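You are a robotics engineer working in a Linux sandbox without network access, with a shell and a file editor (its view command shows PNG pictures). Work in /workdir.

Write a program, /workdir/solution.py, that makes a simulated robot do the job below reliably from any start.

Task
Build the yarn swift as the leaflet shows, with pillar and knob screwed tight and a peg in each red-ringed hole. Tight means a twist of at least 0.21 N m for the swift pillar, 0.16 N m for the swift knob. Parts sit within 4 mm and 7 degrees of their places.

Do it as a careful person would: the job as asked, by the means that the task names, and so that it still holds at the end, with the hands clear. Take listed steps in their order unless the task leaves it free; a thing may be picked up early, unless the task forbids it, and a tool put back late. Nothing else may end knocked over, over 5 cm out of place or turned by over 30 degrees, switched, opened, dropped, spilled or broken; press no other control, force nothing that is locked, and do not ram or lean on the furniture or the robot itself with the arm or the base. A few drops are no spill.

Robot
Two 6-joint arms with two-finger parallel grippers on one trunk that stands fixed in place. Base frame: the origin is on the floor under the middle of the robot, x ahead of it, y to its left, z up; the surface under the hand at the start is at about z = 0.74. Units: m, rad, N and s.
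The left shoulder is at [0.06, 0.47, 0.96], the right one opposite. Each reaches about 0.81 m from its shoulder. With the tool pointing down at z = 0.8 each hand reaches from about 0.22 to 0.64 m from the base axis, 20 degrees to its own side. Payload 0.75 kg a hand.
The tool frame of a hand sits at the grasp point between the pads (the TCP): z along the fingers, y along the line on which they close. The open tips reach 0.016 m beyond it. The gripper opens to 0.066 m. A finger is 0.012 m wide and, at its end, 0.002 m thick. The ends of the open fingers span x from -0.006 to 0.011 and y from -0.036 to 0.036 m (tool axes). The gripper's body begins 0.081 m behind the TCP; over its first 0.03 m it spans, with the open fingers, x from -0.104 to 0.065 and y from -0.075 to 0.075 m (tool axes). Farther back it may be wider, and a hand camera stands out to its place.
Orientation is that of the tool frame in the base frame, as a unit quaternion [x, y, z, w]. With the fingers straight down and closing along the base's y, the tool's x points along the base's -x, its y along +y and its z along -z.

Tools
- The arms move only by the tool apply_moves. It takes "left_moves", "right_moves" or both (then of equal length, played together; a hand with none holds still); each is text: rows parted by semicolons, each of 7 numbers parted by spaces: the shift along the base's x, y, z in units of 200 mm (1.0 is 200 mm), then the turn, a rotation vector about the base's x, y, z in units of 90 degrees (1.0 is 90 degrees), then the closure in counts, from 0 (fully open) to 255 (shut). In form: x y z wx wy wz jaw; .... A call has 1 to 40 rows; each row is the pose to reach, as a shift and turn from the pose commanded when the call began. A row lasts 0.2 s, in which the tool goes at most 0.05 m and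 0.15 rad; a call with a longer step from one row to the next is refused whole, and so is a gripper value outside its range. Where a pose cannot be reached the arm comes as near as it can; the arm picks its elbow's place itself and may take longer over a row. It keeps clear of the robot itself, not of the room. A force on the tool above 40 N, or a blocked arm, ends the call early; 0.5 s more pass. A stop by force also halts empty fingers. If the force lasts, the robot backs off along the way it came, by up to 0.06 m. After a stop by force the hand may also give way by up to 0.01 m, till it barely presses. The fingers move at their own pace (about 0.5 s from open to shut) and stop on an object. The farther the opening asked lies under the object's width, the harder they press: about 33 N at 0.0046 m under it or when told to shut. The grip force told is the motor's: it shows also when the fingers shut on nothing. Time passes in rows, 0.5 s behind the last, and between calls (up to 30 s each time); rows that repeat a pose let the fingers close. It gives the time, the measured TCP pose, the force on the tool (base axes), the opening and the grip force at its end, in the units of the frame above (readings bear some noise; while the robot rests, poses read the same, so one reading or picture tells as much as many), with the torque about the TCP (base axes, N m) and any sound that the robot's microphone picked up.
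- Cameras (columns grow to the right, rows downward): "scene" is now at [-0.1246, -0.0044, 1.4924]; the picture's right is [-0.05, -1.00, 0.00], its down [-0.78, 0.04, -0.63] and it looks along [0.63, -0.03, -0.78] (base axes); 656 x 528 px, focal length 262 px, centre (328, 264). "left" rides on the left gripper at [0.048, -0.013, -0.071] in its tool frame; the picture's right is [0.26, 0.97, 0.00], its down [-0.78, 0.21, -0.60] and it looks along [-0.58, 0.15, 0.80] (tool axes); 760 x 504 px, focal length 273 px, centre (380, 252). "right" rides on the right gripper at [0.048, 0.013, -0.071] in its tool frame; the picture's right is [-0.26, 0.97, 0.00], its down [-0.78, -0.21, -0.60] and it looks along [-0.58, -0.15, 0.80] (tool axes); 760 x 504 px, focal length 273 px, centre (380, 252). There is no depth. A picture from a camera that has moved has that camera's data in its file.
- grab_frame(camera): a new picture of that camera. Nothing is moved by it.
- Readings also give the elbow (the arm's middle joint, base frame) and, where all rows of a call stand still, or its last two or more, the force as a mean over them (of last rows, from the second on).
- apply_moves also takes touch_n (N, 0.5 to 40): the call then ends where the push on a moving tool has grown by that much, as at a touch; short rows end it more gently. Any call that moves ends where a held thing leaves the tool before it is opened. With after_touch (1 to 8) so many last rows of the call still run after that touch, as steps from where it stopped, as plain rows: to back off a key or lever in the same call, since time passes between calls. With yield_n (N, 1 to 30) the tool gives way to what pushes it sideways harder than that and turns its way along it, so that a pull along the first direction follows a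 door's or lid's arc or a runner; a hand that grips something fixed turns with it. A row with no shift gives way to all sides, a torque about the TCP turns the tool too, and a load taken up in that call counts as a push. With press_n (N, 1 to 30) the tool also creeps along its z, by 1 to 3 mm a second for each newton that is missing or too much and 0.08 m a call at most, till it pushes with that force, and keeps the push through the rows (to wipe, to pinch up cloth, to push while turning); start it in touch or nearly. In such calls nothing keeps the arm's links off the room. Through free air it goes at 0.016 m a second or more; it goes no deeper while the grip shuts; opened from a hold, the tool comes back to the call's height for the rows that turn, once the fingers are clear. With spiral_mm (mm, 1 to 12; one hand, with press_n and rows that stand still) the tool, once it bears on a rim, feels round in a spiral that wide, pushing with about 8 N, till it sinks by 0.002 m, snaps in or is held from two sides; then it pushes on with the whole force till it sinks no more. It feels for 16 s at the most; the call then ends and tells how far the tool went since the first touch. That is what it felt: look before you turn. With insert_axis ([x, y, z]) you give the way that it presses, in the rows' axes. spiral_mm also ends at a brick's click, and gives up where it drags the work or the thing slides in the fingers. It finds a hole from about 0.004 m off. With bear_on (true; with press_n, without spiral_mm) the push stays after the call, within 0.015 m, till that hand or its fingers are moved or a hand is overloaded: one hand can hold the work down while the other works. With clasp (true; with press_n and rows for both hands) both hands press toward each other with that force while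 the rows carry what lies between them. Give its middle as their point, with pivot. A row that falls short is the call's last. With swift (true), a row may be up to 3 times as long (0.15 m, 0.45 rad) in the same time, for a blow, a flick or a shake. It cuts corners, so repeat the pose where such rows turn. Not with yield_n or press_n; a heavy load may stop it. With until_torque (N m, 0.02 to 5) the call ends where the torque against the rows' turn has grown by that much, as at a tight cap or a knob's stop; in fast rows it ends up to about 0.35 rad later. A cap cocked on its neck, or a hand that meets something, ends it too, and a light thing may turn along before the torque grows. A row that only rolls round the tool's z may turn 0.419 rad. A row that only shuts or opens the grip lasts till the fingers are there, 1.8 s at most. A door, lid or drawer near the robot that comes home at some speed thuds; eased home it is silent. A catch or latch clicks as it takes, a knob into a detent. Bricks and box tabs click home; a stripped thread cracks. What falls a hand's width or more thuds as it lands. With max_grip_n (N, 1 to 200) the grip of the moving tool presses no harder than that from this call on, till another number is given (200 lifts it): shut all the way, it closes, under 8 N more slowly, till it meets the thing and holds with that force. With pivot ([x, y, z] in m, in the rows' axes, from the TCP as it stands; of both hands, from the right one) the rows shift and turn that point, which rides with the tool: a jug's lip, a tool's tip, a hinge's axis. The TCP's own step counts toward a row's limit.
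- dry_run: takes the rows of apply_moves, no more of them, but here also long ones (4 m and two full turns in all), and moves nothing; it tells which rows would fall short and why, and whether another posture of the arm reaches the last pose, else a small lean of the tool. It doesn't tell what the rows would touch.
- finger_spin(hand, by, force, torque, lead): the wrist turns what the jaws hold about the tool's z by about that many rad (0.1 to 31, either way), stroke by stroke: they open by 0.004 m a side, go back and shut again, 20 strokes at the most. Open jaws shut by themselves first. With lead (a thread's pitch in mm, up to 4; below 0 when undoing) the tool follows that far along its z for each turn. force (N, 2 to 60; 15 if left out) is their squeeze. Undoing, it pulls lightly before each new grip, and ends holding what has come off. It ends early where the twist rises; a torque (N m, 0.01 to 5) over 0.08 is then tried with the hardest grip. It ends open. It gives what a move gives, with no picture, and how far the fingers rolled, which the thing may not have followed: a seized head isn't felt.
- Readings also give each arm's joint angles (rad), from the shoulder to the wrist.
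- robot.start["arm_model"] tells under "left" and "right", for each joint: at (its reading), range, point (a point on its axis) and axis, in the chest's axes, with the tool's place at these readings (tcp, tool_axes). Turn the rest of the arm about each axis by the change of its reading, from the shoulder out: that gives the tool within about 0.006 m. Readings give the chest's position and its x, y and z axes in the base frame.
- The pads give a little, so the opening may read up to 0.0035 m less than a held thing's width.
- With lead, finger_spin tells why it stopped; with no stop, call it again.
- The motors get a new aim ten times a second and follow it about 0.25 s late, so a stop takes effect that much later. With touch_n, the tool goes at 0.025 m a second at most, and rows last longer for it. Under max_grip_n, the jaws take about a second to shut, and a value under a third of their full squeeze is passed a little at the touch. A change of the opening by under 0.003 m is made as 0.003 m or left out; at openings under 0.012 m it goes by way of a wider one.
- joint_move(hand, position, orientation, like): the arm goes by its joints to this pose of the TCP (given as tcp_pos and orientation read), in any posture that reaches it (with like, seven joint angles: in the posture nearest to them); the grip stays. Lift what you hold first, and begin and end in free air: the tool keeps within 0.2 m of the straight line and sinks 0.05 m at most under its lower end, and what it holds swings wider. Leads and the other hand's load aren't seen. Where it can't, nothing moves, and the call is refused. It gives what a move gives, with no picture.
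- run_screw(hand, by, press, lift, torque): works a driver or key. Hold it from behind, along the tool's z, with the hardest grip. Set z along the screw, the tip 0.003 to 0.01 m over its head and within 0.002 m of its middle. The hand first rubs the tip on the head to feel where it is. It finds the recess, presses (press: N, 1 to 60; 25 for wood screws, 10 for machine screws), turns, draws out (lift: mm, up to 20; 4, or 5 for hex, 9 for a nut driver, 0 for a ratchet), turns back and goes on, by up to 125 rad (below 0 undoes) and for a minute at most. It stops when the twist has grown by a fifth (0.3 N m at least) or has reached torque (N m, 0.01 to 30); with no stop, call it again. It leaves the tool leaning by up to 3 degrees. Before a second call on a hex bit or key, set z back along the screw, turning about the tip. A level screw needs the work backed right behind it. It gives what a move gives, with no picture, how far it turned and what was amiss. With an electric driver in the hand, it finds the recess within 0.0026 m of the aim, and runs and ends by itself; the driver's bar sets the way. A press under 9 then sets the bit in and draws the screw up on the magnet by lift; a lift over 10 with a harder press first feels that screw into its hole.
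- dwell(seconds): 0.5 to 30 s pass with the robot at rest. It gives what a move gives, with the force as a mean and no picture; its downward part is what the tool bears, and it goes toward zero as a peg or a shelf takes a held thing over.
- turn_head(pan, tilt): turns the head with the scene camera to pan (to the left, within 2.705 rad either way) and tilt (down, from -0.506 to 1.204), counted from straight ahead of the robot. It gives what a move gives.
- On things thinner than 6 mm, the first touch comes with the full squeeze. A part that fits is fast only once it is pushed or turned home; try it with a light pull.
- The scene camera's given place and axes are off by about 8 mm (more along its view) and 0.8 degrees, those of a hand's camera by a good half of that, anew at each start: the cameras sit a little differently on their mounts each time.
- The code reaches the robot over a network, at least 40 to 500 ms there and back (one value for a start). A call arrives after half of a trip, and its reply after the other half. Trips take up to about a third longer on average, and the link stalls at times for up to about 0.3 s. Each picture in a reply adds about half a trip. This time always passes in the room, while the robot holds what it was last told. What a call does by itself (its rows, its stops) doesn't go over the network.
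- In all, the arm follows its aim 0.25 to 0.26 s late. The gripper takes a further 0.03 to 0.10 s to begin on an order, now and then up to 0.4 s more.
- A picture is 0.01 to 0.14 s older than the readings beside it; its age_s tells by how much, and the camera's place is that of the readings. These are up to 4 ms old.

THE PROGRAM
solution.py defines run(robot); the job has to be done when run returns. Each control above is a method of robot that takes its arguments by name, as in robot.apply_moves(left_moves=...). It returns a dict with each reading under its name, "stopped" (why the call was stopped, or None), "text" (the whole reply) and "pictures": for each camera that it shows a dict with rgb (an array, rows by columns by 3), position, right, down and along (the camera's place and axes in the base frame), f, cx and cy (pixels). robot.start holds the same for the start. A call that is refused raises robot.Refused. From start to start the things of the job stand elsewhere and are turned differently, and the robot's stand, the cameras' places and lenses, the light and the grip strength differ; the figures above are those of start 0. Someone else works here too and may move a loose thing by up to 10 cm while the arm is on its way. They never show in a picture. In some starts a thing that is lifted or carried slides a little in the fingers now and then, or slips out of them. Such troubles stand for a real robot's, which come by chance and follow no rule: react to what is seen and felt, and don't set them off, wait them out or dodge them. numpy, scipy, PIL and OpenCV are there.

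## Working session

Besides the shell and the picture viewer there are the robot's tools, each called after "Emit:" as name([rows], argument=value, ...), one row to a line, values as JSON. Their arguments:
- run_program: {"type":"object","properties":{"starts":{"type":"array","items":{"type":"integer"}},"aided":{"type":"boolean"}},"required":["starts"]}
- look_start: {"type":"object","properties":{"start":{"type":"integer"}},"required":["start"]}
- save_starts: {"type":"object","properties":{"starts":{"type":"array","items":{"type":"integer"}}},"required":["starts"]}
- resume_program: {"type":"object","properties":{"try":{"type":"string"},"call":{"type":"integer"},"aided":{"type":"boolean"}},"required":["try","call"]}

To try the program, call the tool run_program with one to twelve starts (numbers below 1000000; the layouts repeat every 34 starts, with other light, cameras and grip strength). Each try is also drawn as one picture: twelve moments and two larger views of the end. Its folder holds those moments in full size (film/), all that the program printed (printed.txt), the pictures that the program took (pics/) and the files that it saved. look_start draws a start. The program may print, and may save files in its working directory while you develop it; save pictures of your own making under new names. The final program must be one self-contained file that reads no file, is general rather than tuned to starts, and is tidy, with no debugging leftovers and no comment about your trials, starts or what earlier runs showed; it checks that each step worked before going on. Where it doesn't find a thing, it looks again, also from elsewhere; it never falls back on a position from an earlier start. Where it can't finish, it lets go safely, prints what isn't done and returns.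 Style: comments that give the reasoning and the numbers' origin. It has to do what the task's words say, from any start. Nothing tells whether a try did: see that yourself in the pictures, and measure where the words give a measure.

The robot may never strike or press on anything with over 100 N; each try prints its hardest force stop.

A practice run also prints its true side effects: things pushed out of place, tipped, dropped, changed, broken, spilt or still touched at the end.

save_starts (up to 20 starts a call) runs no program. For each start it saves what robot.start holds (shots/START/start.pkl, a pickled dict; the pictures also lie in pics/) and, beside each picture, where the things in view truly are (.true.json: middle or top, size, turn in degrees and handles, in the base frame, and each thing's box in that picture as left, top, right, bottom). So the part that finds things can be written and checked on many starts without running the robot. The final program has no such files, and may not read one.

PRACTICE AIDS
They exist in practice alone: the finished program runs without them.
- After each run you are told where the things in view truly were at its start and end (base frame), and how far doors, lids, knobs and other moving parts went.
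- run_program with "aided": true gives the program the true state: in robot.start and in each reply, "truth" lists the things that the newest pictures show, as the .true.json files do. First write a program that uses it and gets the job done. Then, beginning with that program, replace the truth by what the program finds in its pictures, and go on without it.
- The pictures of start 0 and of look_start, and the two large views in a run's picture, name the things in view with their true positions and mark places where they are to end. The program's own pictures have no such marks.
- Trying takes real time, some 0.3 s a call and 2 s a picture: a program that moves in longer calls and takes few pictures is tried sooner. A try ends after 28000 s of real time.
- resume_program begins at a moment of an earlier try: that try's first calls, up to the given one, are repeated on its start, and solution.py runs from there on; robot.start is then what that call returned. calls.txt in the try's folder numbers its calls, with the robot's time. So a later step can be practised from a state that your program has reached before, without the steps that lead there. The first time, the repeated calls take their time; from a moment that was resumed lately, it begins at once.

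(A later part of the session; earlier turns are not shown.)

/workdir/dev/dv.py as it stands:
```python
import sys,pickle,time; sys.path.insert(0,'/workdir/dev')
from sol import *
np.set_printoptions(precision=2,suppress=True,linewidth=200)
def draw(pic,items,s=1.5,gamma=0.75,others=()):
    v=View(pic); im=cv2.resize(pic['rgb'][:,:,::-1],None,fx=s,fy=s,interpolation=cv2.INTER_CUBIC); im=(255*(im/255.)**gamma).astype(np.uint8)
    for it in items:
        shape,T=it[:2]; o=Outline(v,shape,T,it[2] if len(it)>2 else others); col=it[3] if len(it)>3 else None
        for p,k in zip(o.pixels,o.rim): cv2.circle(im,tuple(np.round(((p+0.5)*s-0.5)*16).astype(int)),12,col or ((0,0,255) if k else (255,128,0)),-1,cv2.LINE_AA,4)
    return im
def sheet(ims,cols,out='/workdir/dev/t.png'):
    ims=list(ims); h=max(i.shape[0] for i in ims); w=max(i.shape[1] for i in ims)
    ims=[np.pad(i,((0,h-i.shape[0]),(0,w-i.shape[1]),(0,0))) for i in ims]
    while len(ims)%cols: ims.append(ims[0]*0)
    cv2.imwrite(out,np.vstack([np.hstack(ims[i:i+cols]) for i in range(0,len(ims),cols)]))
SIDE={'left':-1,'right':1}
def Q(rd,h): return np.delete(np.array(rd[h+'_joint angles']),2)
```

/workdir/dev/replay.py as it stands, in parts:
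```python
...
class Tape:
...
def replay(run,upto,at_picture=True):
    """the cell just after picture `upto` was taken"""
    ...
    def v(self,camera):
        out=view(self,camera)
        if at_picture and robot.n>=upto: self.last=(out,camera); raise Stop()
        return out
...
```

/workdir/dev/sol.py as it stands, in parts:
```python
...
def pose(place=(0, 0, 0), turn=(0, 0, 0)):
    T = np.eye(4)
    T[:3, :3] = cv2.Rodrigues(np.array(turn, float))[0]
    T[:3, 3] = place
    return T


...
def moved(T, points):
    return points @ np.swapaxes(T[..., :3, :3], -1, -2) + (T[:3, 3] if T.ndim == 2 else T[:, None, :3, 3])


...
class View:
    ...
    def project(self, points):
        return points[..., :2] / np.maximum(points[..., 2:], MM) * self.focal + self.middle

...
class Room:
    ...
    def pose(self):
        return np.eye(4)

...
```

```bash
cd /workdir; cat src/80_*; cat dev/hook.py dev/ex.py dev/build.py; cat solution.py
```

```text
# ---------------------------------------------------------------- the job

class Porter(Fitter):
    """Gets parts to where they are wanted, by way of other places if one grip or one hand is not enough."""

    def __init__(self, robot):
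        super().__init__(robot)
        # As the leaflet's view from above shows, the arms lie midway between the feet.
        self.seats = {self.cross: seat(self.foot, 0, 0, 90, 23), self.pillar: seat(self.foot, 0, 22, 0, 12, 5),
                      self.ring: seat(self.pillar, 0, 50, 0, 39.5), self.lower: seat(self.pillar, 0, 59, 45, 30.5),
                      self.upper: seat(self.lower, 0, 0, 90, 21.5), self.knob: seat(self.pillar, 0, 78, 0, 12, 6)}
        self.holes = [seat(bar, along, 2.2, 0, 15.8) for bar in (self.lower, self.upper) for along in (-114, 114)]
        self.site = None

    def vacant(self, seats):
        return [seat for seat in seats if all(seat.height(peg) > SEATED for peg in self.pegs)]

    def spots(self, thing):
        """Places where the thing can be set down for a while, each with a cost.

        They lie well within the table's edges and 3 cm from all else, most of them where both hands reach."""
        places = zip(self.random.uniform(0.27, 0.66, 2000), self.random.normal(0, 0.25, 2000), self.random.uniform(0, 7, 2000))
        poses = np.array([pose((x, y, TABLE), Z * yaw) @ thing.rests[k % len(thing.rests)] for k, (x, y, yaw) in enumerate(places)])
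        points = moved(poses, thing.balls[:, :3])
        free = (gaps_to(self.obstacles(thing), points, thing.balls[:, 3]) > 0.03) & (inside(self.table, points).min(1) > 0.04)
        if thing in self.pegs:  # a peg that is laid down may roll
            return [(seat, 0) for seat in self.vacant(self.sockets + self.holes)] + [(Seat(self.room, T), 3) for T in poses[free]]
        return [(Seat(self.room, T), 0) for T in poses[free]]

    def set_down(self, arm, spot):
        return self.put_down(arm, spot.place) if spot.base is self.room else self.insert(arm, spot)

    def costs_at(self, thing, T):
        return hold_costs(self.arms, thing, T @ thing.spins, self.obstacles(thing))

    def fetch(self, thing, last):
        """Gets the thing into a hand and a grip whose cost at the goal is low."""
        for _ in range(4):
            arm, hold, spot = plan_carry(self.arms, thing, last, self.obstacles(thing), self.spots(thing)[:120])
            self.take(arm, thing, hold)
            if spot is None:
                return arm
            self.set_down(arm, spot)
        raise Trouble(f"the {thing.name} could not be got into a fitting grip")

    def carry(self, thing, seat):
        self.set_down(self.fetch(thing, self.costs_at(thing, seat.pose())), seat)

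    def put_away(self, arm):
        """Gets rid of the held thing on a spot nearby, clear of where the swift is built."""
        thing = arm.held
        hold, obstacles, costs = Grip(inv(thing.local()), arm.width, 0), self.obstacles(thing), {}
        for spot, extra in self.spots(thing)[:400]:
            from_hub = norm(moved(spot.pose(), thing.balls[:, :3])[:, :2] - self.site[:2, 3], axis=1).min()
            if from_hub > (0.19 if thing.round else 0.16) or thing is self.foot:
                way = norm(spot.pose()[:3, 3] - thing.middle())
                costs[spot] = extra + 2 * way + hold_cost(arm, hold, spot.pose() @ thing.spins, obstacles)
        if not np.isfinite(list(costs.values())).any():
            raise Trouble(f"there is no place to put down the {thing.name}")
        self.set_down(arm, min(costs, key=costs.get))


class Builder(Porter):
    """The leaflet's steps. Each goes on from whatever state it finds, so that it can be tried again."""

    def on_foot(self, seat):
        return seat.place if seat.base is self.foot else self.on_foot(self.seats[seat.base]) @ seat.place

    def in_the_way(self, thing, sites):
        """For each site of the swift, whether a loose part lies where the feet go. The knob has to stay clear of the arms too."""
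        feet = np.vstack([self.foot.balls[:, :3], moved(self.seats[self.cross].place, self.cross.balls[:, :3])])
        gaps = gaps_to([(thing.shape, thing.pose())], moved(sites, feet), np.zeros(len(feet)))
        return (gaps < 0.025) | (thing is self.knob) & (norm(sites[:, :2, 3] - thing.middle()[:2], axis=1) < 0.18)

    def choose_site(self):
        """The pose of the studded foot for which the whole job costs least. It may be the one that it has."""
        trials = np.random.default_rng(0).uniform((0.28, -0.3, 0), (0.6, 0.3, np.pi), (6000, 3))
        sites = np.array([self.foot.pose()] + [pose((x, y, TABLE), Z * yaw) for x, y, yaw in trials])
        hubs = sites[:, :3, 3]
        # The arms sweep 0.16 m about the hub, the hand needs some more beside the pegs, and the feet are 0.12 m long.
        from_pegs = np.min([norm(hubs - socket.pose()[:3, 3], axis=1) for socket in self.sockets], 0)
        cost = 20 * ramp(from_pegs, 0.19, 0.16) + ramp(from_pegs, 0.26, 0.19) + 20 * ramp(inside(self.table, hubs), 0.125, 0.085)
        if self.leaflet.known():
            cost += 20 * ramp(LEAFLET.distance(moved(inv(self.leaflet.pose()), hubs + 0.09 * Z)), 0.18, 0.14)
        # To screw, a hand has to stand upright over the hub, which it can do up to 0.59 m from its shoulder.
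        reach = np.array([norm((hubs - shoulder(arm.side))[:, :2], axis=1) for arm in self.arms])
        cost += 20 * ramp(reach.min(0), 0.565, 0.595) + 1.5 * sum(self.in_the_way(thing, sites) for thing in self.seats)
        # The sites that look best so far are put to the full planner.
        chosen = np.r_[0, 1 + np.argsort((cost + 6 * ramp(reach.max(0), 0.6, 0.85))[1:])[:50]]
        fixed = self.obstacles(self.foot, *self.seats)
        first = {thing: hold_costs(self.arms, thing, thing.pose() @ thing.approaches, []) for thing in self.things if thing.grips}

        def last(thing, T):
            return hold_costs(self.arms, thing, T @ thing.spins, fixed)

        def effort(k):
            total = cost[k] + (k and 1.5 + carry_cost(first[self.foot], last(self.foot, sites[k])))
            total += sum(carry_cost(first[thing], last(thing, sites[k] @ self.on_foot(seat))) for thing, seat in self.seats.items())
            ends = [last(self.pegs[0], sites[k] @ self.on_foot(hole)) for hole in self.holes]
            return total + pair_off([first[peg] for peg in self.pegs], ends)[0] / 2

        return sites[min(chosen, key=effort)]

    def cross_feet(self):
        """Makes room where the hands can work, lays the studded foot there and the cross foot over it."""
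        if self.cross.parent is not self.foot:
            self.site = self.choose_site()
            for thing in self.seats:
                if self.in_the_way(thing, self.site[None])[0]:
                    self.put_away(self.fetch(thing, np.zeros((2, len(thing.grips)))))
            if abs(self.site - self.foot.pose()).max() > 0.01:
                self.carry(self.foot, Seat(self.room, self.site))
        self.slip_on(self.cross)

    def slip_on(self, thing, seat=None):
        seat = seat or self.seats[thing]
        if seat.height(thing) > seat.thread + SEATED:
            self.carry(thing, seat)
        if seat.height(thing) > seat.thread + SEATED:
            raise Trouble(f"the {thing.name} is not down in its place")

    def screw_on(self, thing, level, torque):
        """Either hand may set the part on its thread, however it holds it. The hand that can stand upright there screws."""
        self.slip_on(thing)
        tools = thing.pose() @ thing.spins @ tool_pose(level * Z)
        postures = {arm: best_posture(arm, tools, SCREW_OPENING, self.obstacles(thing), 0.03) for arm in self.arms}
        arm = min(postures, key=lambda arm: postures[arm][0])
        if postures[arm][1] is None:
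            raise Trouble(f"no hand can get at the {thing.name} from above")
        self.hover(arm, postures[arm][1], 0.03)
        self.screw_home(arm, thing, self.seats[thing], level, torque)
        self.require(arm, self.foot, thing)

    def plant_pegs(self):
        """The holes that are hardest to reach come first, as a peg that stands is in the way of a leaning hand."""
        while holes := self.vacant(self.holes):
            pegs = [peg for peg in self.pegs if all(hole.height(peg) > SEATED for hole in self.holes)]
            first = [self.costs_at(peg, peg.pose()) for peg in pegs]
            last = [self.costs_at(pegs[0], hole.pose()) for hole in holes]
            order = pair_off(first, last)[1]

            def urgency(k):
                arm = self.arms[first[k].min(1).argmin()]
                return (np.isfinite(first[k]).any(), pegs[k].parent is not self.block,
                        norm(holes[order[k]].pose()[:3, 3] - shoulder(arm.side)))

            k = max(range(len(pegs)), key=urgency)
            self.slip_on(pegs[k], holes[order[k]])

    def turn_arms(self):
        """The arms spin freely and may have been turned along. They are led back by a peg, or by an end."""
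        self.find(self.lower)
        for _ in range(6):
            lying_at = heading(self.belief.relative(self.lower, self.foot)[0][:3, 0])
            turn = np.clip(wrapped(45 * DEG - lying_at, np.pi), -0.35, 0.35)
            if abs(turn) < 3 * DEG:
                return

            def swung(T, share):
                return self.pillar.pose() @ turned(Z, share * turn) @ inv(self.pillar.pose()) @ T

            handles = [(peg, hold) for peg in self.pegs if peg.root() is self.foot for hold in peg.grips]
            handles += [(bar, grip((110, 0, 7), TIP, lean, 30)) for bar in (self.lower, self.upper) for lean in (0, -25, 25)]
            costs = {(arm, thing, hold): hold_cost(arm, hold, thing.pose() @ thing.spins, self.obstacles(thing))
                     + hold_cost(arm, hold, swung(thing.pose(), 1) @ thing.spins, []) for arm in self.arms for thing, hold in handles}
            arm, thing, hold = min(costs, key=costs.get)
            if not np.isfinite(costs[arm, thing, hold]):
                break
            self.clasp(arm, thing, hold)
            arm.follow(arm.angles_for([swung(arm.pose(), share) for share in np.linspace(0.1, 1, 10)]), learn=False)
            self.lower.rest = self.lower.rest @ turned(Z, turn)
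            self.shaken(self.seats[self.lower], 2)
            self.let_go(arm)
            self.require(arm, self.lower, self.foot)
        raise Trouble("the arms cannot be turned to their angle")

    def free_hands(self):
        """After trouble: what is still held is set down, and what has slipped out is marked as lost."""
        for arm in self.arms:
            arm.note(self.robot.dwell(seconds=0.5))
            if arm.held and arm.width < arm.held.grips[0].width - 6 * MM:
                arm.held.lose(self.room)
                arm.held = None
            if not arm.held and arm.closure == 255 and arm.width > 3 * MM:
                arm.grip(arm.opening)
            if arm.pose()[2, 3] < TABLE + 0.18:
                arm.slide(raised(arm.pose(), 0.06), learn=False)
            if arm.held:
                self.put_away(arm)

    def steps(self):
        return [("the feet crossed", self.cross_feet),
                ("the pillar screwed tight", lambda: self.screw_on(self.pillar, 0.055, 0.21)),
                ("the ring put on", lambda: self.slip_on(self.ring)),
                ("the lower arm put on", lambda: self.slip_on(self.lower)),
                ("the upper arm put on", lambda: self.slip_on(self.upper)),
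                ("the knob screwed tight", lambda: self.screw_on(self.knob, 0.0195, 0.16)),
                ("the arms set to their angle", self.turn_arms),
                ("the pegs put in", self.plant_pegs),
                ("the arms' angle checked", self.turn_arms)]

    def attempt(self, step):
        """True if the step came off in one of several tries, each from a fresh look at the table."""
        for again in range(8):
            try:
                if again:
                    self.free_hands()
                if again % 4 == 3:
                    self.start_afresh()
                self.take_stock()
                step()
                return True
            except Trouble as trouble:
                print(f"Trouble: {trouble}.")
        return False

    def withdraw(self):
        for _ in range(2):
            try:
                self.free_hands()
                return self.park(*self.arms)
            except Trouble as trouble:
                print(f"Trouble: {trouble}.")


def run(robot):
    robot.turn_head(pan=0.0, tilt=0.85)
    builder = Builder(robot)
    steps = builder.steps()
    while steps and builder.attempt(steps[0][1]):
        print(f"Done: {steps.pop(0)[0]}.")
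    builder.withdraw()
    print("Not done: " + ", ".join(name for name, _ in steps) + "." if steps else "The yarn swift is built.")
import os; os.environ['OMP_NUM_THREADS']='1'
"""development wrappers: logging, overlays, truth"""
from dv import *
import sol,os
class Rec:
    def __init__(s,robot):
        s.r=robot; s.start=robot.start; s.Refused=robot.Refused; s.n=0; s.truth=robot.start.get('truth'); s.log=[]; s.clock=0; s.pic=None
    def __getattr__(s,name):
        if name.startswith('__') or name=='r': raise AttributeError(name)
        f=getattr(s.r,name)
        def call(**kw):
            flush()
            try: out=f(**kw)
            except s.Refused as e:
                print('   !! REFUSED after',s.n,name,e,{k:np.round(v,3) if isinstance(v,list) else v for k,v in kw.items()}); raise
            s.n+=1; s.log.append((name,kw,out))
            if out.get('truth'): s.truth=out['truth']
            if name=='grab_frame': s.pic=out['pictures'][kw['camera']]
            s.clock=out.get('clock',s.clock)
            extra={k:v for k,v in out.items() if not(k.startswith('left_') or k.startswith('right_') or k in('text','pictures','truth','clock','chest position','chest axes','head pan, tilt','stopped','arm_model','taken') or 'allow a turn' in k)}
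            if extra or out.get('stopped'): print('   !! call',s.n,name,out.get('stopped'),extra)
            return out
        return call
    def save(s): flush(); pickle.dump((s.start,s.log),open('rec.pkl','wb'))
    def __getstate__(s): return {}
VERBOSE=True
SHORT=lambda t:{'studded foot':'foot','bearing ring':'ring','peg block':'block'}.get(t.name,t.name.replace('peg ','p').split()[0])
PENDING=[]
def flush():
    while PENDING: PENDING.pop(0)()
def spy(C):
    match,view=C.match,C.view
    def match_(self,v,camera,thing,frame):
        m=match(self,v,camera,thing,frame)
        if m is not None:
            d=norm(m.T[:3,3]-self.belief.expect(frame,camera)[0][:3,3])*1000
            self._seen.append((thing,m,bool(m.convincing()),d,frame is not thing))
        return m
    def view_(self,camera):
        v=view(self,camera); self._seen=seen=[]; pic,n=self.robot.pic,self.robot.n
        os.makedirs('st',exist_ok=True); pickle.dump((self,pic,camera),open('st/%03d.pkl'%n,'wb'))
        PENDING.append(lambda:report(self,camera,seen,pic,n)); return v
    C.match,C.view=match_,view_
def report(self,camera,seen,pic,n):
    best={}
    for k,e in enumerate(seen):
        key=(e[0],'g') if e[4] else (e[0],k)
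        if key not in best or e[1].merit()>best[key][1].merit(): best[key]=e
    seen=list(best.values()); name='H' if camera is self.head else camera.parent.name[0]
    print('   look',n,name,' | '.join('%s%s%s %d/%d/%d z%.1f d%.1f'%('' if ok else '**','?'*g,SHORT(t),m.support*100,m.weakest*100,m.colour*100,m.surprise,d) for t,m,ok,d,g in seen))
    items=[]
    for t,m,ok,d,g in seen:
        try: Outline(View(pic),t.shape,m.T,[]) if False else None; items.append((t.shape,m.T,self.in_sight(camera,t),None if ok else (0,255,255)))
        except Exception: pass
    os.makedirs('ov',exist_ok=True); cv2.imwrite('ov/%03d.jpg'%n,draw(pic,items,1.25),[cv2.IMWRITE_JPEG_QUALITY,88])
def from_truth(cell,truth,sig=2,only=None):
    pegs=iter(cell.pegs)
    for t in truth:
        c=np.array(t['centre']); yaw=t['yaw']*DEG; n=t['name']; T=pose([c[0],c[1],TABLE],Z*yaw)
        th={'studded swift foot':cell.foot,'cross foot':cell.cross,'bearing ring':cell.ring,'swift knob':cell.knob,'swift pillar':cell.pillar,'peg block':cell.block,'leaflet':cell.leaflet}.get(n)
        if n=='swift arm': th=cell.lower if t['tilt']<90 else cell.upper
        if n=='yarn peg': th=next(pegs); T=raised(T,.004)
        if n=='swift pillar' and t['tilt']>45: T=T@pose([.0445,0,0],Z*np.pi)@cell.pillar.rests[0]
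        if th is None or (only and th is not only): continue
        th.put(cell.room,T,ON_TABLE+spread((sig,sig,0),(0,0,1))+(spread(0,(1,1,0)) if n=='yarn peg' else 0)); th.found=th.sure=True
def tell(cell,*names):
    for t in cell.robot.truth:
        if any(n in t['name'] for n in names): print('   truth',t['name'],t['centre'],t['yaw'],t['tilt'],t['foot_top_z'])
def where(t):
    T=t.pose(); return '%s at %s yaw %.1f tilt %.1f'%(t.name,np.round(T[:3,3]*1000,1),heading(T[:3,0])/DEG,np.arccos(min(1,T[2,2]))/DEG)
def state(arm,T=None,tag='',point=np.zeros(3)):
    m=arm.miss(T,point)*1000 if T is not None else None
    print(tag,arm.name[0],'#%d t=%.0f'%(arm.robot.n,arm.robot.clock),'tcp',np.round(arm.pose()[:3,3]*1000,1),'miss',None if m is None else np.round(m,1),'lead',np.round((arm.command-arm.reading)*1000),'F',arm.reply[arm.name+'_wrist_force'],'T',arm.reply[arm.name+'_torque'],'w',arm.width)
def checkpoint(cell,name):
    pickle.dump(cell,open('/workdir/dev/cp_%s.pkl'%name,'wb')); print('== checkpoint',name,'after call',cell.robot.n); 
sol.CROSSED_FEET=None
def restore(robot,name):
    cell=pickle.load(open('/workdir/dev/cp_%s.pkl'%name,'rb')); cell.robot=robot
    for t,n in zip(cell.things,make_things(Room(Belief()))): t.shape,t.balls,t.grips,t.rests=n.shape,n.balls,n.grips,n.rests
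    for a in cell.arms: a.robot=robot
    return cell

def trace(C,*names):
    for n in names:
        def wrap(f,n=n):
            def g(self,*a,**k):
                def show(v):
                    if isinstance(v,(Thing,Arm)): return v.name
                    if isinstance(v,Seat): return 'seat(%s %s)'%(getattr(v.base,'name','table'),np.round(v.pose()[:3,3]*1000))
                    if isinstance(v,np.ndarray) and v.size>6 and v.shape!=(4,4): return ''
                    if isinstance(v,float): return '%.4g'%v
                    if isinstance(v,Grip): return 'grip(lean %.0f at %s)'%(np.arctan2(v.tool[0,2],-v.tool[2,2])/DEG,np.round(v.tool[:3,3]*1000))
                    if isinstance(v,np.ndarray) and v.shape==(4,4): return 'T%s z%s'%(np.round(v[:3,3]*1000),np.round(v[:3,2],1))
                    return '' if isinstance(v,(dict,list)) or callable(v) else str(v)
                flush(); print('>> %s #%d t=%.0f'%(n,self.robot.n,self.robot.clock),' '.join(show(v) for v in a)); return f(self,*a,**k)
            return g
        setattr(C,n,wrap(getattr(C,n)))
def relsd(c,f,b):
    T,rows=c.belief.relative(f,b); return np.sqrt(np.diag(rows@c.belief.P@rows.T))*1000
from hook import *
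import builtins,traceback
spy(Cell); trace(Finder,'find'); trace(Handler,'clasp','put_down'); trace(Fitter,'insert'); trace(Porter,'put_away'); trace(Builder,'turn_arms','free_hands')
def after(C,n,f):
    g=getattr(C,n)
    def h(self,*a,**k):
        out=g(self,*a,**k); flush(); f(self,out,*a); return out
    setattr(C,n,h)
TW=[]
after(Arm,'twist',lambda s,o,*a:TW.append(o))
def tw(): t=' '.join('%d'%round(100*x) for x in TW); TW.clear(); return t
after(Fitter,'line_up',lambda s,tool,arm,seat:print('   lined up #%d'%s.robot.n,np.round(arm.miss(tool(seat.entry+.003),arm.held.local()[:3,3])*1000,1)))
after(Fitter,'sink',lambda s,o,arm,tool,h:print('   sunk #%d %.1f'%(s.robot.n,o*1000),'F',arm.reply[arm.name+'_wrist_force']))
after(Fitter,'regrip',lambda s,o,arm,t,l:print('   regrip #%d %s h %.2f w %.1f idle %s yaw %.1f'%(s.robot.n,arm.name,s.seats[t].height(t)*1000,arm.width*1000,tw(),heading(s.foot.pose()[:3,0])/DEG)))
after(Fitter,'run_down',lambda s,o,*a:print('   stroke',o,tw()))
after(Fitter,'tighten',lambda s,o,*a:print('   tighten',o,tw()))
after(Fitter,'insert',lambda s,o,arm,seat:print('   inserted',[(SHORT(t),round(seat.height(t)*1000,1)) for t in s.things if seat.height(t)<1]))
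after(Handler,'clasp',lambda s,o,arm,t,h:print('   shut %.1f miss'%(arm.width*1000),np.round(arm.miss(t.pose()@o)*1000,1)))
after(Builder,'choose_site',lambda s,T:print('   site',np.round(T[:2,3],3),round(heading(T[:3,0])/DEG),'foot',where(s.foot)))
after(Builder,'turn_arms',lambda s,o:print('   arms at %.1f'%(heading(s.belief.relative(s.lower,s.foot)[0][:3,0])/DEG)))
def attempt_(s,o,step):
    seen,s._seen=s._seen,[]; pickle.dump(s,open('cp%d.pkl'%s.robot.n,'wb')); print('== checkpoint',s.robot.n,'t=%.0f'%s.robot.clock)
after(Builder,'attempt',attempt_)
def quiet(robot,f):
    """the log goes to a file; only the program's own words are printed"""
    real=builtins.print; log=open('log.txt','w')
    def p(*a,**k):
        if sys._getframe(1).f_globals is vars(sol): flush(); real(*a,file=log); real(*a) if not a[0].startswith('Done') else None
        else: real(*a,file=log,**k)
        log.flush()
    builtins.print=p
    try: f()
    except Exception: traceback.print_exc(file=log); real('CRASH',traceback.format_exc().splitlines()[-1])
    finally: robot.save(); builtins.print=real
def whole(robot):
    robot=Rec(robot); quiet(robot,lambda:sol.run(robot))
def onward(robot,path,first,f=None):
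    robot=Rec(robot); robot.n=int(path.split('cp')[-1][:-4]); c=pickle.load(open(path,'rb')); c.robot=robot
    for a in c.arms: a.robot=robot
    for t,n in zip(c.things,make_things(Room(Belief()))): t.shape,t.balls,t.grips,t.rests,t.approaches=n.shape,n.balls,n.grips,n.rests,n.approaches
    def go():
        if f: return f(c)
        for name,step in c.steps()[first:]:
            if not c.attempt(step): print('FAILED',name); break
        c.withdraw()
    quiet(robot,go)
import glob,sys
src=''.join(open(f).read() for f in sorted(glob.glob('/workdir/src/*.py')))
open('/workdir/dev/sol.py','w').write(src)
import sys; sys.path.insert(0,'/workdir/dev')
from ex import *
def run(robot): whole(robot)
```

```bash
cd /workdir; cat dev/t34.py; echo ------; cat dev/t37.py; echo ------; cat dev/replay.py; echo -----; cat dev/ed.py; echo ----; cat dev/lg.sh; echo ---; cat dev/dv.py; nproc; free -g
```

```text
from t32 import *
run=sys.argv[1]; ims=[]
for a in sys.argv[2:]:
    n,name=a.split(':'); n=int(n)
    c=replay(run,n); v,cam=c.last; t=getattr(c,name) if not name[-1].isdigit() else c.pegs[int(name[-1])-1]
    T,rows,cov=c.belief.expect(t,cam)
    m=c.match(v,cam,t,t); d=twist_of(inv(T)@m.T); print('RES sd',np.sqrt(np.diag(cov))*1000,'drift',d*1000,m.surprise,m.support,m.weakest)
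    shape,mem=t.shape,[t]
    for mate in (c.cross,c.upper):
        if mate.parent is t: shape,mem=shape.joined(mate.shape,mate.local()),mem+[mate]; print('RES mate',twist_of(inv(c.seats[mate].place)@mate.local())*1000,np.sqrt(np.diag(c.belief.P[mate.index,mate.index]))*1000)
    ims.append(resid(c.robot.pic,v,shape,m.T,c.in_sight(cam,*mem),2))
sheet(ims,1)
------
from replay import *
import glob,collections
rows=collections.defaultdict(list)
for run in sys.argv[1:]:
  for f in sorted(glob.glob('/workdir/runs/%s/st/*.pkl'%run))[8:]:
    c=replay(run,int(os.path.basename(f)[:-4])); v,cam=c.last
    if cam is c.head: continue
    seen=c.refine(v,cam)
    for t,(L,W,H) in ((c.foot,(120,18,22)),(c.cross,(120,18,22)),(c.lower,(160,15,18)),(c.upper,(160,15,18)),(c.block,(100,30,20))):
        if not t.known() or not any(s.root() is t.root() for s in seen): continue
        T=inv(cam.pose())@t.pose(); eye=inv(T)[:3,3]; oth=c.in_sight(cam,t)
        for sg in (-1,1):
            xs=np.r_[np.arange(25,L-3,4),-np.arange(25,L-3,4)]
            P=[np.c_[xs,0*xs+sg*W,0*xs+z]*MM for z in (H,0)]
            cos=sg*(eye[1]-sg*W*MM)/norm(eye-P[0],axis=1)
            ok=v.shows(moved(T,P[0]),8)&v.shows(moved(T,P[1]),8)&(norm(eye-P[0],axis=1)<0.3)
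            for p in P:
                for s,pl,m in oth: ok&=~s.hides(moved(inv(pl)@T,p),inv(pl)[:3,3],m+MM)
            if ok.sum()<3 or eye[2]<0.03: continue
            px=[v.project(moved(T,p[ok])) for p in P]; d=unit(v.project(moved(T,P[0][ok]+X*MM))-px[0]); n=d[:,::-1]*[1,-1]
            n*=np.sign(np.sum(n*(v.project(moved(T,P[0][ok]+sg*Y*MM))-px[0]),1))[:,None]
            wid=np.sum((px[1]-px[0])*n,1); res=[]
            for q,rim in ((px[0],False),(px[1],True),(px[0],True)):
                class O: pass
                o=O(); o.pixels=q; o.normals=n; o.paints=np.full(len(q),t.shape.paint); o.rim=np.full(len(q),rim)
                off,w,col=find_edges(v,o,2); res+=[np.where(w>0,off,np.nan)]
            rows[t.shape.paint].append(np.c_[cos[ok],wid,np.array(res).T])
pickle.dump(dict(rows),open('/tmp/edges_%s.pkl'%sys.argv[1],'wb'))
------
"""replays a recorded try offline; stops at a given call"""
from ex import *
class Stop(BaseException): pass
class Refused(Exception): pass
class Tape:
    def __init__(s,run,upto):
        s.start,s.tape=pickle.load(open('/workdir/runs/%s/rec.pkl'%run,'rb')); s.k=0; s.upto=upto; s.Refused=Refused
    def __getattr__(s,name):
        if name.startswith('__'): raise AttributeError(name)
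        def call(**kw):
            if s.k>=s.upto: raise Stop()
            n,k,out=s.tape[s.k]
            if n!=name and name=='joint_move': raise Refused('refused')
            s.k+=1
            if n!=name: print('DIVERGED at',s.k,n,name); raise Stop()
            return out
        return call
CELLS=[]
after(Builder,'__init__',lambda s,o,*a:CELLS.append(s))
def replay(run,upto,at_picture=True):
    """the cell just after picture `upto` was taken"""
    os.makedirs('/tmp/rp',exist_ok=True); os.chdir('/tmp/rp')
    f='/workdir/runs/%s/st/%03d.pkl'%(run,upto)
    if at_picture and os.path.exists(f):
        c,pic,camera=pickle.load(open(f,'rb')); c._seen=[]; c.robot.__dict__.update(pic=pic,n=upto); c.last=(View(pic),camera)
        for t,n in zip(c.things,make_things(Room(Belief()))): t.shape,t.balls,t.grips,t.rests,t.approaches=n.shape,n.balls,n.grips,n.rests,n.approaches
        return c
    robot=Rec(Tape(run,upto)); view=Cell.view
    def v(self,camera):
        out=view(self,camera)
        if at_picture and robot.n>=upto: self.last=(out,camera); raise Stop()
        return out
    Cell.view=v
    try: sol.run(robot)
    except Stop: pass
    finally: Cell.view=view
    flush()
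    return CELLS[-1]
-----
def sub(f,a,b,n=1):
    f=f if f.startswith('/') else __import__('glob').glob('/workdir/src/%s*'%f)[0]
    s=open(f).read(); assert a in s,(f,a); open(f,'w').write(s.replace(a,b) if n==0 else s.replace(a,b,n))
def between(f,a,b,new):
    f=f if f.startswith('/') else __import__('glob').glob('/workdir/src/%s*'%f)[0]
    s=open(f).read(); i=s.index(a); j=s.index(b,i) if b else len(s); open(f,'w').write(s[:i]+new+s[j:])
----
#!/bin/bash
# brief log: lg.sh run [from-line-pattern]
grep -v "^   look" /workdir/runs/$1/log.txt | sed 's/np.float64//g' | cut -c1-${2:-150}
---
import sys,pickle,time; sys.path.insert(0,'/workdir/dev')
from sol import *
np.set_printoptions(precision=2,suppress=True,linewidth=200)
def draw(pic,items,s=1.5,gamma=0.75,others=()):
    v=View(pic); im=cv2.resize(pic['rgb'][:,:,::-1],None,fx=s,fy=s,interpolation=cv2.INTER_CUBIC); im=(255*(im/255.)**gamma).astype(np.uint8)
    for it in items:
        shape,T=it[:2]; o=Outline(v,shape,T,it[2] if len(it)>2 else others); col=it[3] if len(it)>3 else None
        for p,k in zip(o.pixels,o.rim): cv2.circle(im,tuple(np.round(((p+0.5)*s-0.5)*16).astype(int)),12,col or ((0,0,255) if k else (255,128,0)),-1,cv2.LINE_AA,4)
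    return im
def sheet(ims,cols,out='/workdir/dev/t.png'):
    ims=list(ims); h=max(i.shape[0] for i in ims); w=max(i.shape[1] for i in ims)
    ims=[np.pad(i,((0,h-i.shape[0]),(0,w-i.shape[1]),(0,0))) for i in ims]
    while len(ims)%cols: ims.append(ims[0]*0)
    cv2.imwrite(out,np.vstack([np.hstack(ims[i:i+cols]) for i in range(0,len(ims),cols)]))
SIDE={'left':-1,'right':1}
def Q(rd,h): return np.delete(np.array(rd[h+'_joint angles']),2)
2
               total        used        free      shared  buff/cache   available
Mem:               3           0           2           0           0           3
Swap:              0           0           0
```

```bash
cd /workdir; export OMP_NUM_THREADS=1; cat dev/t32.py; cd dev; python3 t34.py 033_start6 176:foot 2>&1 | grep RES; cp t.png t_a.png; python3 t34.py 033_start2 174:foot 2>&1 | grep RES; ls ../runs/033_start6/st | tr '\n' ' '; echo; ls ../runs/033_start2/st | tr '\n' ' '
```

```text
from replay import *
ims=[]
def resid(pic,v,shape,T,oth,s=3):
    o=Outline(v,shape,T,oth); off,w,col=find_edges(v,o,3)
    im=cv2.resize(pic['rgb'][:,:,::-1],None,fx=s,fy=s,interpolation=cv2.INTER_CUBIC); im=(255*(im/255.)**0.7).astype(np.uint8)
    P=lambda p:tuple(np.round(((p+0.5)*s-0.5)*16).astype(int))
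    for p,n,d,ww in zip(o.pixels,o.normals,off,w):
        cv2.circle(im,P(p),14,(0,255,0) if ww>0 and abs(d)<0.9 else (0,0,255),-1,cv2.LINE_AA,4)
        if ww>0: cv2.line(im,P(p),P(p+n*d*4),(255,0,255),1,cv2.LINE_AA,4)
    a=(o.pixels.min(0)*s-40).clip(0).astype(int); b=(o.pixels.max(0)*s+40).astype(int)
    return im[a[1]:b[1],a[0]:b[0]]
if __name__=='__main__':
  for n,name in ((8,'foot'),(11,'cross')):
    c=replay('031_start6',n); v,cam=c.last; t=getattr(c,name)
    T,rows,cov=c.belief.expect(t,cam)
    m=c.match(v,cam,t,t); d=twist_of(inv(T)@m.T); print('drift',d*1000,m.surprise,m.support,'eye',inv(m.T)[:3,3]*1000,c.robot.pic['f'],c.robot.pic['cx'],c.robot.pic['cy'])
    ims.append(resid(c.robot.pic,v,t.shape,m.T,c.in_sight(cam,t)))
  sheet(ims,2)
RES sd [ 2.    2.    1.14  4.9   4.14 52.55] drift [  0.67   4.81  -1.39   8.9    0.74 -20.32] 2.579259534095155 0.5765949198586157 0.44500378001323937
RES mate [ 0.16  0.05  0.13  1.17 -4.5  -1.24] [0.24 0.18 0.16 7.12 1.68 1.67]
RES sd [ 1.95  2.    0.91  4.2   4.   52.62] drift [  4.88   3.48  -0.15   2.31  -2.67 -51.31] 3.3178475719202436 0.5925586603830787 0.3782972722039873
RES mate [-0.01 -0.03  0.27  1.32 -2.15 -0.29] [0.21 0.18 0.2  7.21 2.51 1.53]
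005.pkl 008.pkl 011.pkl 014.pkl 017.pkl 021.pkl 024.pkl 027.pkl 030.pkl 033.pkl 035.pkl 039.pkl 041.pkl 046.pkl 051.pkl 053.pkl 057.pkl 059.pkl 064.pkl 067.pkl 069.pkl 073.pkl 076.pkl 078.pkl 085.pkl 089.pkl 091.pkl 094.pkl 100.pkl 102.pkl 107.pkl 112.pkl 117.pkl 120.pkl 123.pkl 125.pkl 129.pkl 132.pkl 134.pkl 145.pkl 149.pkl 161.pkl 176.pkl 182.pkl 185.pkl 195.pkl 211.pkl 217.pkl 220.pkl 223.pkl 226.pkl 230.pkl 233.pkl 236.pkl 247.pkl 252.pkl 255.pkl 265.pkl 281.pkl 287.pkl 290.pkl 300.pkl 305.pkl 308.pkl 318.pkl 323.pkl 326.pkl 329.pkl 332.pkl 336.pkl 339.pkl 342.pkl 353.pkl 371.pkl 
005.pkl 008.pkl 011.pkl 014.pkl 017.pkl 022.pkl 025.pkl 028.pkl 032.pkl 035.pkl 037.pkl 042.pkl 045.pkl 047.pkl 058.pkl 062.pkl 064.pkl 068.pkl 070.pkl 074.pkl 076.pkl 081.pkl 085.pkl 087.pkl 091.pkl 094.pkl 099.pkl 1011.pkl 106.pkl 1068.pkl 1071.pkl 1074.pkl 1076.pkl 108.pkl 1082.pkl 1085.pkl 1087.pkl 1106.pkl 1109.pkl 1111.pkl 1126.pkl 1129.pkl 1131.pkl 114.pkl 1148.pkl 117.pkl 119.pkl 126.pkl 130.pkl 141.pkl 159.pkl 174.pkl 192.pkl 218.pkl 290.pkl 354.pkl 360.pkl 363.pkl 368.pkl 380.pkl 385.pkl 388.pkl 398.pkl 459.pkl 520.pkl 583.pkl 645.pkl 651.pkl 654.pkl 657.pkl 660.pkl 665.pkl 668.pkl 673.pkl 683.pkl 742.pkl 747.pkl 750.pkl 760.pkl 824.pkl 886.pkl 950.pkl 
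```

View /workdir/dev/t_a.png

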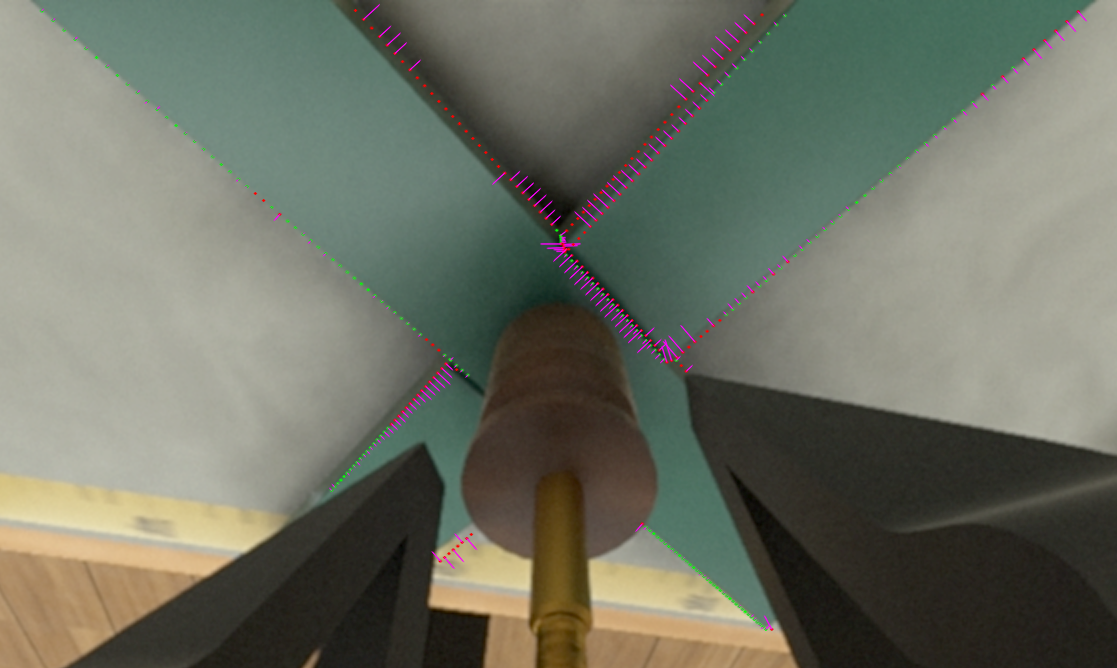

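```bash
cd /workdir; grep -n "look\|Trouble\|regrip\|sunk\|lined\|>>" runs/033_start2/log.txt | sed -n '55,140p' | cut -c1-210
```

```text
64:   look 141 r foot 95/92/81 z1.2 d0.8 | cross 97/96/68 z0.4 d0.1 | lower 93/91/89 z0.5 d0.1 | pillar 85/81/81 z0.5 d0.1 | block 94/80/87 z0.7 d0.5 | p1 100/88/77 z0.7 d0.4 | p2 100/93/77 z0.4 d0.1
65:   regrip #146 right h 4.41 w 30.4 idle 3 yaw 166.7
67:   look 159 r **foot 63/46/83 z2.5 d3.5 | cross 98/96/63 z1.2 d2.6 | lower 100/95/86 z0.9 d0.9 | pillar 87/86/78 z1.0 d0.5 | block 100/93/85 z0.6 d0.5
68:   regrip #161 right h 3.48 w 30.4 idle 5 yaw 166.0
70:   look 174 r **foot 59/37/87 z3.3 d6.0 | cross 94/90/71 z2.1 d4.0 | lower 100/95/86 z1.3 d1.3 | pillar 90/88/73 z0.9 d0.5 | block 91/69/84 z0.5 d0.2
71:   regrip #179 right h 2.69 w 30.7 idle 3 yaw 164.4
73:   look 192 r foot 83/56/74 z3.1 d5.1 | cross 99/97/61 z1.3 d0.4 | lower 98/95/86 z1.0 d0.8 | pillar 90/88/75 z1.2 d0.6 | block 100/95/87 z1.0 d0.8
74:   regrip #196 right h 1.53 w 30.7 idle 6 yaw 163.6
76:   look 218 r **foot 55/35/83 z1.6 d2.7 | cross 97/95/60 z0.3 d0.2 | lower 98/92/85 z0.2 d0.1 | pillar 88/85/83 z0.5 d0.3 | block 100/95/86 z0.3 d0.1
77:   regrip #220 right h 0.77 w 30.7 idle 8 yaw 162.8
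80:   look 290 r foot 83/72/75 z3.5 d5.3 | cross 96/94/63 z1.4 d0.4 | lower 100/81/82 z0.5 d0.4 | pillar 86/79/77 z1.4 d0.6 | block 93/85/85 z1.3 d0.6
81:   regrip #295 right h 0.05 w 30.4 idle 6 yaw 157.2
84:   look 354 r **foot 55/33/87 z1.4 d1.9 | **cross 51/37/78 z1.8 d3.1 | lower 90/59/95 z2.3 d2.4 | pillar 89/85/79 z1.0 d1.5 | block 100/96/87 z0.6 d0.6 | p1 100/84/74 z0.3 d0.2 | **foot 58/38/86 z1.2 d1.1
85:Trouble: the right camera does not show the studded foot where it should be.
86:>> free_hands #354 t=551 
87:   look 360 H leaflet 98/96/78 z0.7 d0.7 | foot 99/98/94 z1.4 d0.3 | lower 92/85/80 z0.5 d0.3 | upper 92/89/87 z0.3 d0.3 | block 98/93/99 z0.2 d0.2 | knob 100/95/99 z0.2 d0.3 | ring 81/80/94 z0.1 d0.1
88:>> find #360 t=562 studded foot
89:   look 363 r **foot 70/48/99 z2.9 d1.3 | **?foot 39/8/54 z5.0 d33.0 | lower 94/87/93 z0.8 d0.5 | upper 96/94/86 z0.4 d0.1 | cross 98/96/99 z1.4 d0.2 | block 100/97/99 z1.1 d0.7 | pillar 89/90/97 z1.1 d0.5 |
90:   look 368 l foot 78/82/96 z4.3 d1.7 | **cross 78/34/94 z1.7 d0.2 | lower 93/84/89 z2.2 d0.9 | pillar 87/82/98 z1.4 d0.5 | ring 89/68/100 z2.8 d1.5
91:   look 380 r **foot 58/36/85 z3.4 d1.8 | **cross 60/44/79 z3.6 d2.5 | lower 92/91/89 z0.3 d0.4 | pillar 87/86/85 z1.5 d0.6 | block 98/94/91 z0.3 d0.2 | p1 100/92/83 z0.5 d0.3 | p2 100/87/59 z0.5 d0.2 | **fo
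92:Trouble: the right camera does not show the studded foot where it should be.
93:>> free_hands #380 t=594 
94:   look 385 H leaflet 99/97/79 z0.6 d0.8 | foot 100/98/93 z1.0 d0.5 | lower 92/84/81 z0.5 d0.3 | upper 92/88/88 z0.3 d0.3 | block 98/93/99 z0.4 d0.3 | knob 100/95/99 z0.1 d0.1 | ring 81/80/93 z0.1 d0.1
95:>> find #385 t=604 studded foot
96:   look 388 r foot 74/52/99 z3.8 d1.4 | **?foot 0/17/46 z2.5 d25.9 | lower 93/88/93 z2.4 d1.2 | upper 97/94/87 z1.3 d0.5 | cross 99/95/98 z3.2 d0.4 | pillar 89/89/97 z0.7 d0.2 | p1 100/96/92 z0.8 d0.2 | p2 1
97:   look 398 r **foot 63/38/88 z3.4 d2.3 | cross 69/62/79 z1.8 d0.8 | lower 93/91/90 z0.8 d0.3 | pillar 85/84/85 z0.7 d0.2 | block 100/98/91 z0.9 d0.4 | p1 100/93/84 z0.6 d0.3
98:   regrip #400 right h 0.29 w 30.4 idle 3 9 5 yaw 156.6
101:   look 459 r foot 73/59/84 z2.7 d3.8 | cross 97/96/68 z4.2 d0.8 | **lower 86/41/94 z1.5 d1.2 | pillar 85/82/81 z1.0 d0.6 | block 100/96/84 z1.0 d0.8 | p1 100/85/70 z0.1 d0.0
102:   regrip #461 right h 0.37 w 30.7 idle 3 yaw 155.0
105:   look 520 r foot 75/64/77 z2.5 d3.7 | **cross 94/1/72 z0.4 d0.1 | lower 91/61/94 z0.6 d0.5 | pillar 87/85/80 z1.6 d0.8 | block 98/95/86 z0.5 d0.6 | p1 100/86/69 z0.3 d0.1
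106:   regrip #524 right h 0.17 w 30.4 idle 3 yaw 144.1
109:   look 583 r foot 73/55/76 z2.8 d4.8 | **cross 98/5/73 z0.3 d0.1 | lower 100/57/92 z0.9 d0.8 | pillar 88/88/82 z2.1 d1.1 | block 98/94/84 z0.7 d0.8 | p1 100/81/53 z0.3 d0.1
110:   regrip #586 right h 0.23 w 30.7 idle 7 yaw 142.5
113:   look 645 r **foot 60/43/85 z2.6 d4.4 | **cross 71/36/98 z1.7 d2.5 | **lower 91/47/93 z0.2 d0.2 | pillar 90/88/77 z1.6 d2.9 | block 100/95/88 z0.5 d0.6 | p1 100/85/75 z0.2 d0.1 | **foot 64/46/85 z2.6 d1.6
114:Trouble: the right camera does not show the studded foot where it should be.
115:>> free_hands #645 t=954 
116:   look 651 H leaflet 99/97/79 z1.5 d23.3 | foot 99/96/99 z3.2 d7.3 | lower 94/88/80 z0.4 d7.0 | upper 92/89/87 z0.4 d5.1 | block 98/93/99 z0.5 d5.0 | knob 100/95/99 z0.3 d5.2 | ring 80/80/94 z0.2 d2.9
117:>> find #651 t=965 studded foot
118:   look 654 r foot 88/68/95 z1.5 d2.3 | lower 93/87/93 z2.6 d4.3 | upper 96/95/85 z0.9 d1.8 | cross 99/92/98 z4.0 d0.5 | pillar 85/81/95 z0.7 d0.3 | p1 100/94/85 z0.6 d2.3 | ring 93/86/64 z0.3 d1.1
119:>> find #654 t=970 lower arm
120:   look 657 r lower 94/82/81 z0.8 d1.0 | upper 100/98/97 z1.2 d0.4 | foot 99/98/97 z2.6 d1.2 | cross 99/97/99 z1.3 d0.4 | pillar 96/94/92 z0.2 d0.1
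121:>> find #657 t=974 upper arm
122:   look 660 r upper 97/95/87 z1.7 d2.2 | lower 98/98/89 z0.4 d0.2
123:>> find #660 t=980 peg block
124:   look 665 l block 96/96/98 z1.0 d13.6 | p4 100/89/95 z1.1 d0.5 | p3 100/97/96 z1.2 d0.4 | p2 100/98/90 z0.7 d0.3 | p1 98/96/94 z1.2 d0.5 | ring 89/83/65 z0.3 d0.5
125:>> find #665 t=988 knob
126:   look 668 l knob 100/97/99 z1.2 d1.7 | block 97/94/99 z1.1 d1.3 | p4 100/85/95 z1.0 d0.4
127:>> find #668 t=992 bearing ring
128:   look 673 r ring 94/90/73 z0.5 d0.8 | foot 100/97/100 z1.1 d1.0 | cross 100/98/99 z0.4 d0.1 | block 99/94/99 z0.8 d0.7 | p3 100/93/98 z1.7 d0.7 | p4 95/95/92 z0.9 d0.3
129:   look 683 r foot 66/60/89 z2.0 d1.9 | **cross 88/1/88 z0.7 d0.2 | lower 97/93/90 z1.3 d0.6 | pillar 92/90/83 z2.4 d0.9 | block 97/93/91 z2.6 d1.7 | p1 100/94/81 z1.6 d0.7
130:   regrip #687 right h 0.30 w 30.4 idle 7 6 yaw 131.2
133:   look 742 r lower 98/97/82 z0.8 d0.5 | **foot 67/47/92 z3.0 d4.5 | **cross 66/47/92 z2.8 d4.3 | pillar 88/82/80 z2.6 d4.2 | block 100/52/72 z0.5 d0.5 | ring 91/87/66 z1.0 d0.8 | **foot 69/46/93 z1.7 d1.8
134:Trouble: the right camera does not show the studded foot where it should be.
135:>> free_hands #742 t=1095 
136:   look 747 H leaflet 99/97/78 z0.8 d1.2 | foot 97/92/99 z2.3 d0.9 | lower 92/86/81 z0.4 d0.3 | upper 92/89/88 z0.4 d0.5 | block 100/97/99 z0.5 d0.7 | knob 100/95/99 z0.2 d0.3 | ring 86/82/92 z0.2 d0.2
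137:>> find #747 t=1104 studded foot
138:   look 750 r foot 84/61/97 z0.7 d0.2 | lower 97/94/93 z0.7 d0.3 | cross 98/92/94 z3.7 d0.3 | upper 97/95/90 z0.5 d0.2 | pillar 90/78/94 z0.3 d0.1 | p1 100/95/93 z0.6 d0.4 | p2 100/85/84 z0.5 d0.3 | ring 94
139:   look 760 r foot 67/60/92 z2.5 d2.3 | cross 92/74/97 z1.2 d0.2 | lower 97/94/90 z1.2 d0.5 | pillar 81/75/86 z1.9 d0.7 | block 98/96/92 z2.5 d1.5 | p1 100/94/74 z1.5 d0.6
140:   regrip #765 right h 0.26 w 30.7 idle 4 yaw 123.4
143:   look 824 r **foot 75/45/85 z3.4 d3.4 | cross 98/94/98 z2.1 d2.5 | lower 96/70/75 z0.6 d0.6 | pillar 89/87/76 z0.8 d0.5 | block 100/95/93 z0.7 d0.4 | p1 100/87/69 z0.3 d0.1
144:   regrip #827 right h 0.40 w 30.7 idle 6 yaw 109.2
147:   look 886 r **foot 72/40/84 z2.6 d2.6 | cross 99/94/98 z1.2 d1.6 | **lower 93/11/75 z0.4 d0.3 | pillar 90/86/75 z0.5 d0.3 | block 100/96/93 z0.6 d0.5 | p1 100/88/72 z0.2 d0.1
148:   regrip #891 right h 0.21 w 30.7 idle 7 yaw 108.3
151:   look 950 r **foot 73/46/75 z4.1 d5.0 | cross 90/82/85 z3.0 d4.9 | **lower 88/0/76 z0.6 d0.5 | pillar 92/85/75 z1.4 d0.6 | block 99/95/95 z1.4 d1.0
152:   regrip #952 right h 0.33 w 30.7 idle 3 yaw 99.9
155:   look 1011 r foot 82/51/73 z3.3 d5.6 | **cross 88/0/97 z5.0 d0.7 | **lower 93/11/71 z2.1 d1.5 | pillar 90/86/78 z1.7 d0.9 | block 98/95/95 z2.9 d3.2
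156:   regrip #1013 right h 0.29 w 30.7 idle -4 yaw 96.0
159:   look 1068 r lower 97/95/82 z1.2 d1.3 | foot 75/60/90 z3.7 d5.9 | **cross 85/0/97 z5.2 d1.8 | **pillar 87/86/84 z7.3 d3.7 | ring 94/89/66 z2.3 d1.8 | pillar 91/90/83 z0.9 d3.7
162:   look 1071 H leaflet 99/97/78 z0.8 d1.5 | foot 97/92/97 z2.8 d2.9 | lower 91/84/80 z0.6 d0.6 | upper 93/89/87 z0.3 d0.5 | block 100/97/98 z0.6 d0.7 | knob 100/95/99 z0.2 d0.2 | ring 81/79/93 z0.2 d0.2
163:>> clasp #1071 t=1544 right bearing ring grip(lean 20 at [-2.  0. 19.])
164:   look 1074 r block 100/85/88 z0.8 d1.2 | ring 99/98/68 z1.4 d1.0
165:   look 1076 r **block 85/0/91 z0.8 d0.4 | ring 99/99/67 z1.9 d1.0
167:   look 1082 r block 98/88/91 z0.8 d0.5 | ring 98/96/68 z1.6 d1.7
168:>> insert #1082 t=1561 right seat(pillar [ 391. -256.  812.])
169:   look 1085 r foot 88/75/86 z2.3 d2.8 | cross 96/88/86 z0.9 d0.3 | **lower 64/35/85 z0.7 d0.4 | **upper 98/97/79 z5.0 d4.9 | pillar 87/84/86 z1.9 d0.5 | ring 99/98/62 z0.4 d0.0
170:   look 1087 r foot 86/64/90 z3.1 d1.3 | cross 99/97/88 z2.2 d0.7 | lower 92/88/79 z4.1 d2.8 | upper 96/91/79 z1.2 d0.2 | **pillar 92/87/81 z6.6 d2.0 | ring 98/97/61 z0.3 d0.0
171:   lined up #1093 [ 0.2  0.1 -0.2 -0.2 -1.  -1.8]
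172:   sunk #1096 38.5 F [-2.7, 1.3, 13.5]
173:   sunk #1098 38.6 F [-1.6, 1.6, 16.2]
174:   sunk #1100 38.6 F [-1.2, 1.9, 15.5]
175:   sunk #1105 17.8 F [-3.9, -0.2, 13.1]
176:   look 1106 r foot 96/88/91 z1.5 d0.8 | cross 99/98/91 z2.5 d0.8 | lower 93/86/80 z1.5 d0.7 | upper 97/94/76 z0.6 d0.2 | pillar 78/56/83 z5.0 d1.7 | **ring 18/16/16 z1.8 d0.3 | ring 79/76/60 z2.6 d7.5
177:   look 1109 r foot 87/67/86 z3.6 d2.3 | cross 94/84/89 z1.2 d0.2 | lower 98/97/86 z4.3 d2.2 | upper 93/87/78 z1.3 d0.5 | pillar 88/84/85 z2.6 d0.8 | ring 63/51/66 z0.9 d0.5
178:   look 1111 r foot 86/61/90 z1.8 d0.8 | cross 100/97/90 z1.0 d0.3 | lower 96/95/85 z2.7 d1.0 | upper 99/97/75 z1.4 d0.6 | pillar 79/75/73 z0.9 d0.2 | ring 69/57/67 z0.7 d0.3
179:   lined up #1114 [ 0.3  0.  -0.4  0.1 -0.2  2.9]
180:   sunk #1117 34.3 F [-1.9, 1.5, 11.1]
```

```bash
cd /workdir/dev; export OMP_NUM_THREADS=1; cat > t38.py <<'EOF'
from replay import *
ims=[]
for a in sys.argv[1:]:
    run,n=a.split(':'); c=replay(run,int(n)); v,cam=c.last
    im=c.robot.pic['rgb'][:,:,::-1]
    p=v.project(moved(inv(cam.pose())@c.foot.pose(),np.array([0,0,.022]))).astype(int)
    x0=max(0,p[0]-170); y0=max(0,p[1]-150)
    im=cv2.resize(im[y0:y0+240,x0:x0+340],None,fx=2.5,fy=2.5,interpolation=cv2.INTER_CUBIC); im=(255*(im/255.)**0.7).astype(np.uint8)
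    ims.append(im)
sheet(ims,2)
EOF
python3 t38.py 033_start2:218 033_start2:354 033_start2:742 033_start6:211
```

```text
(no output)
```

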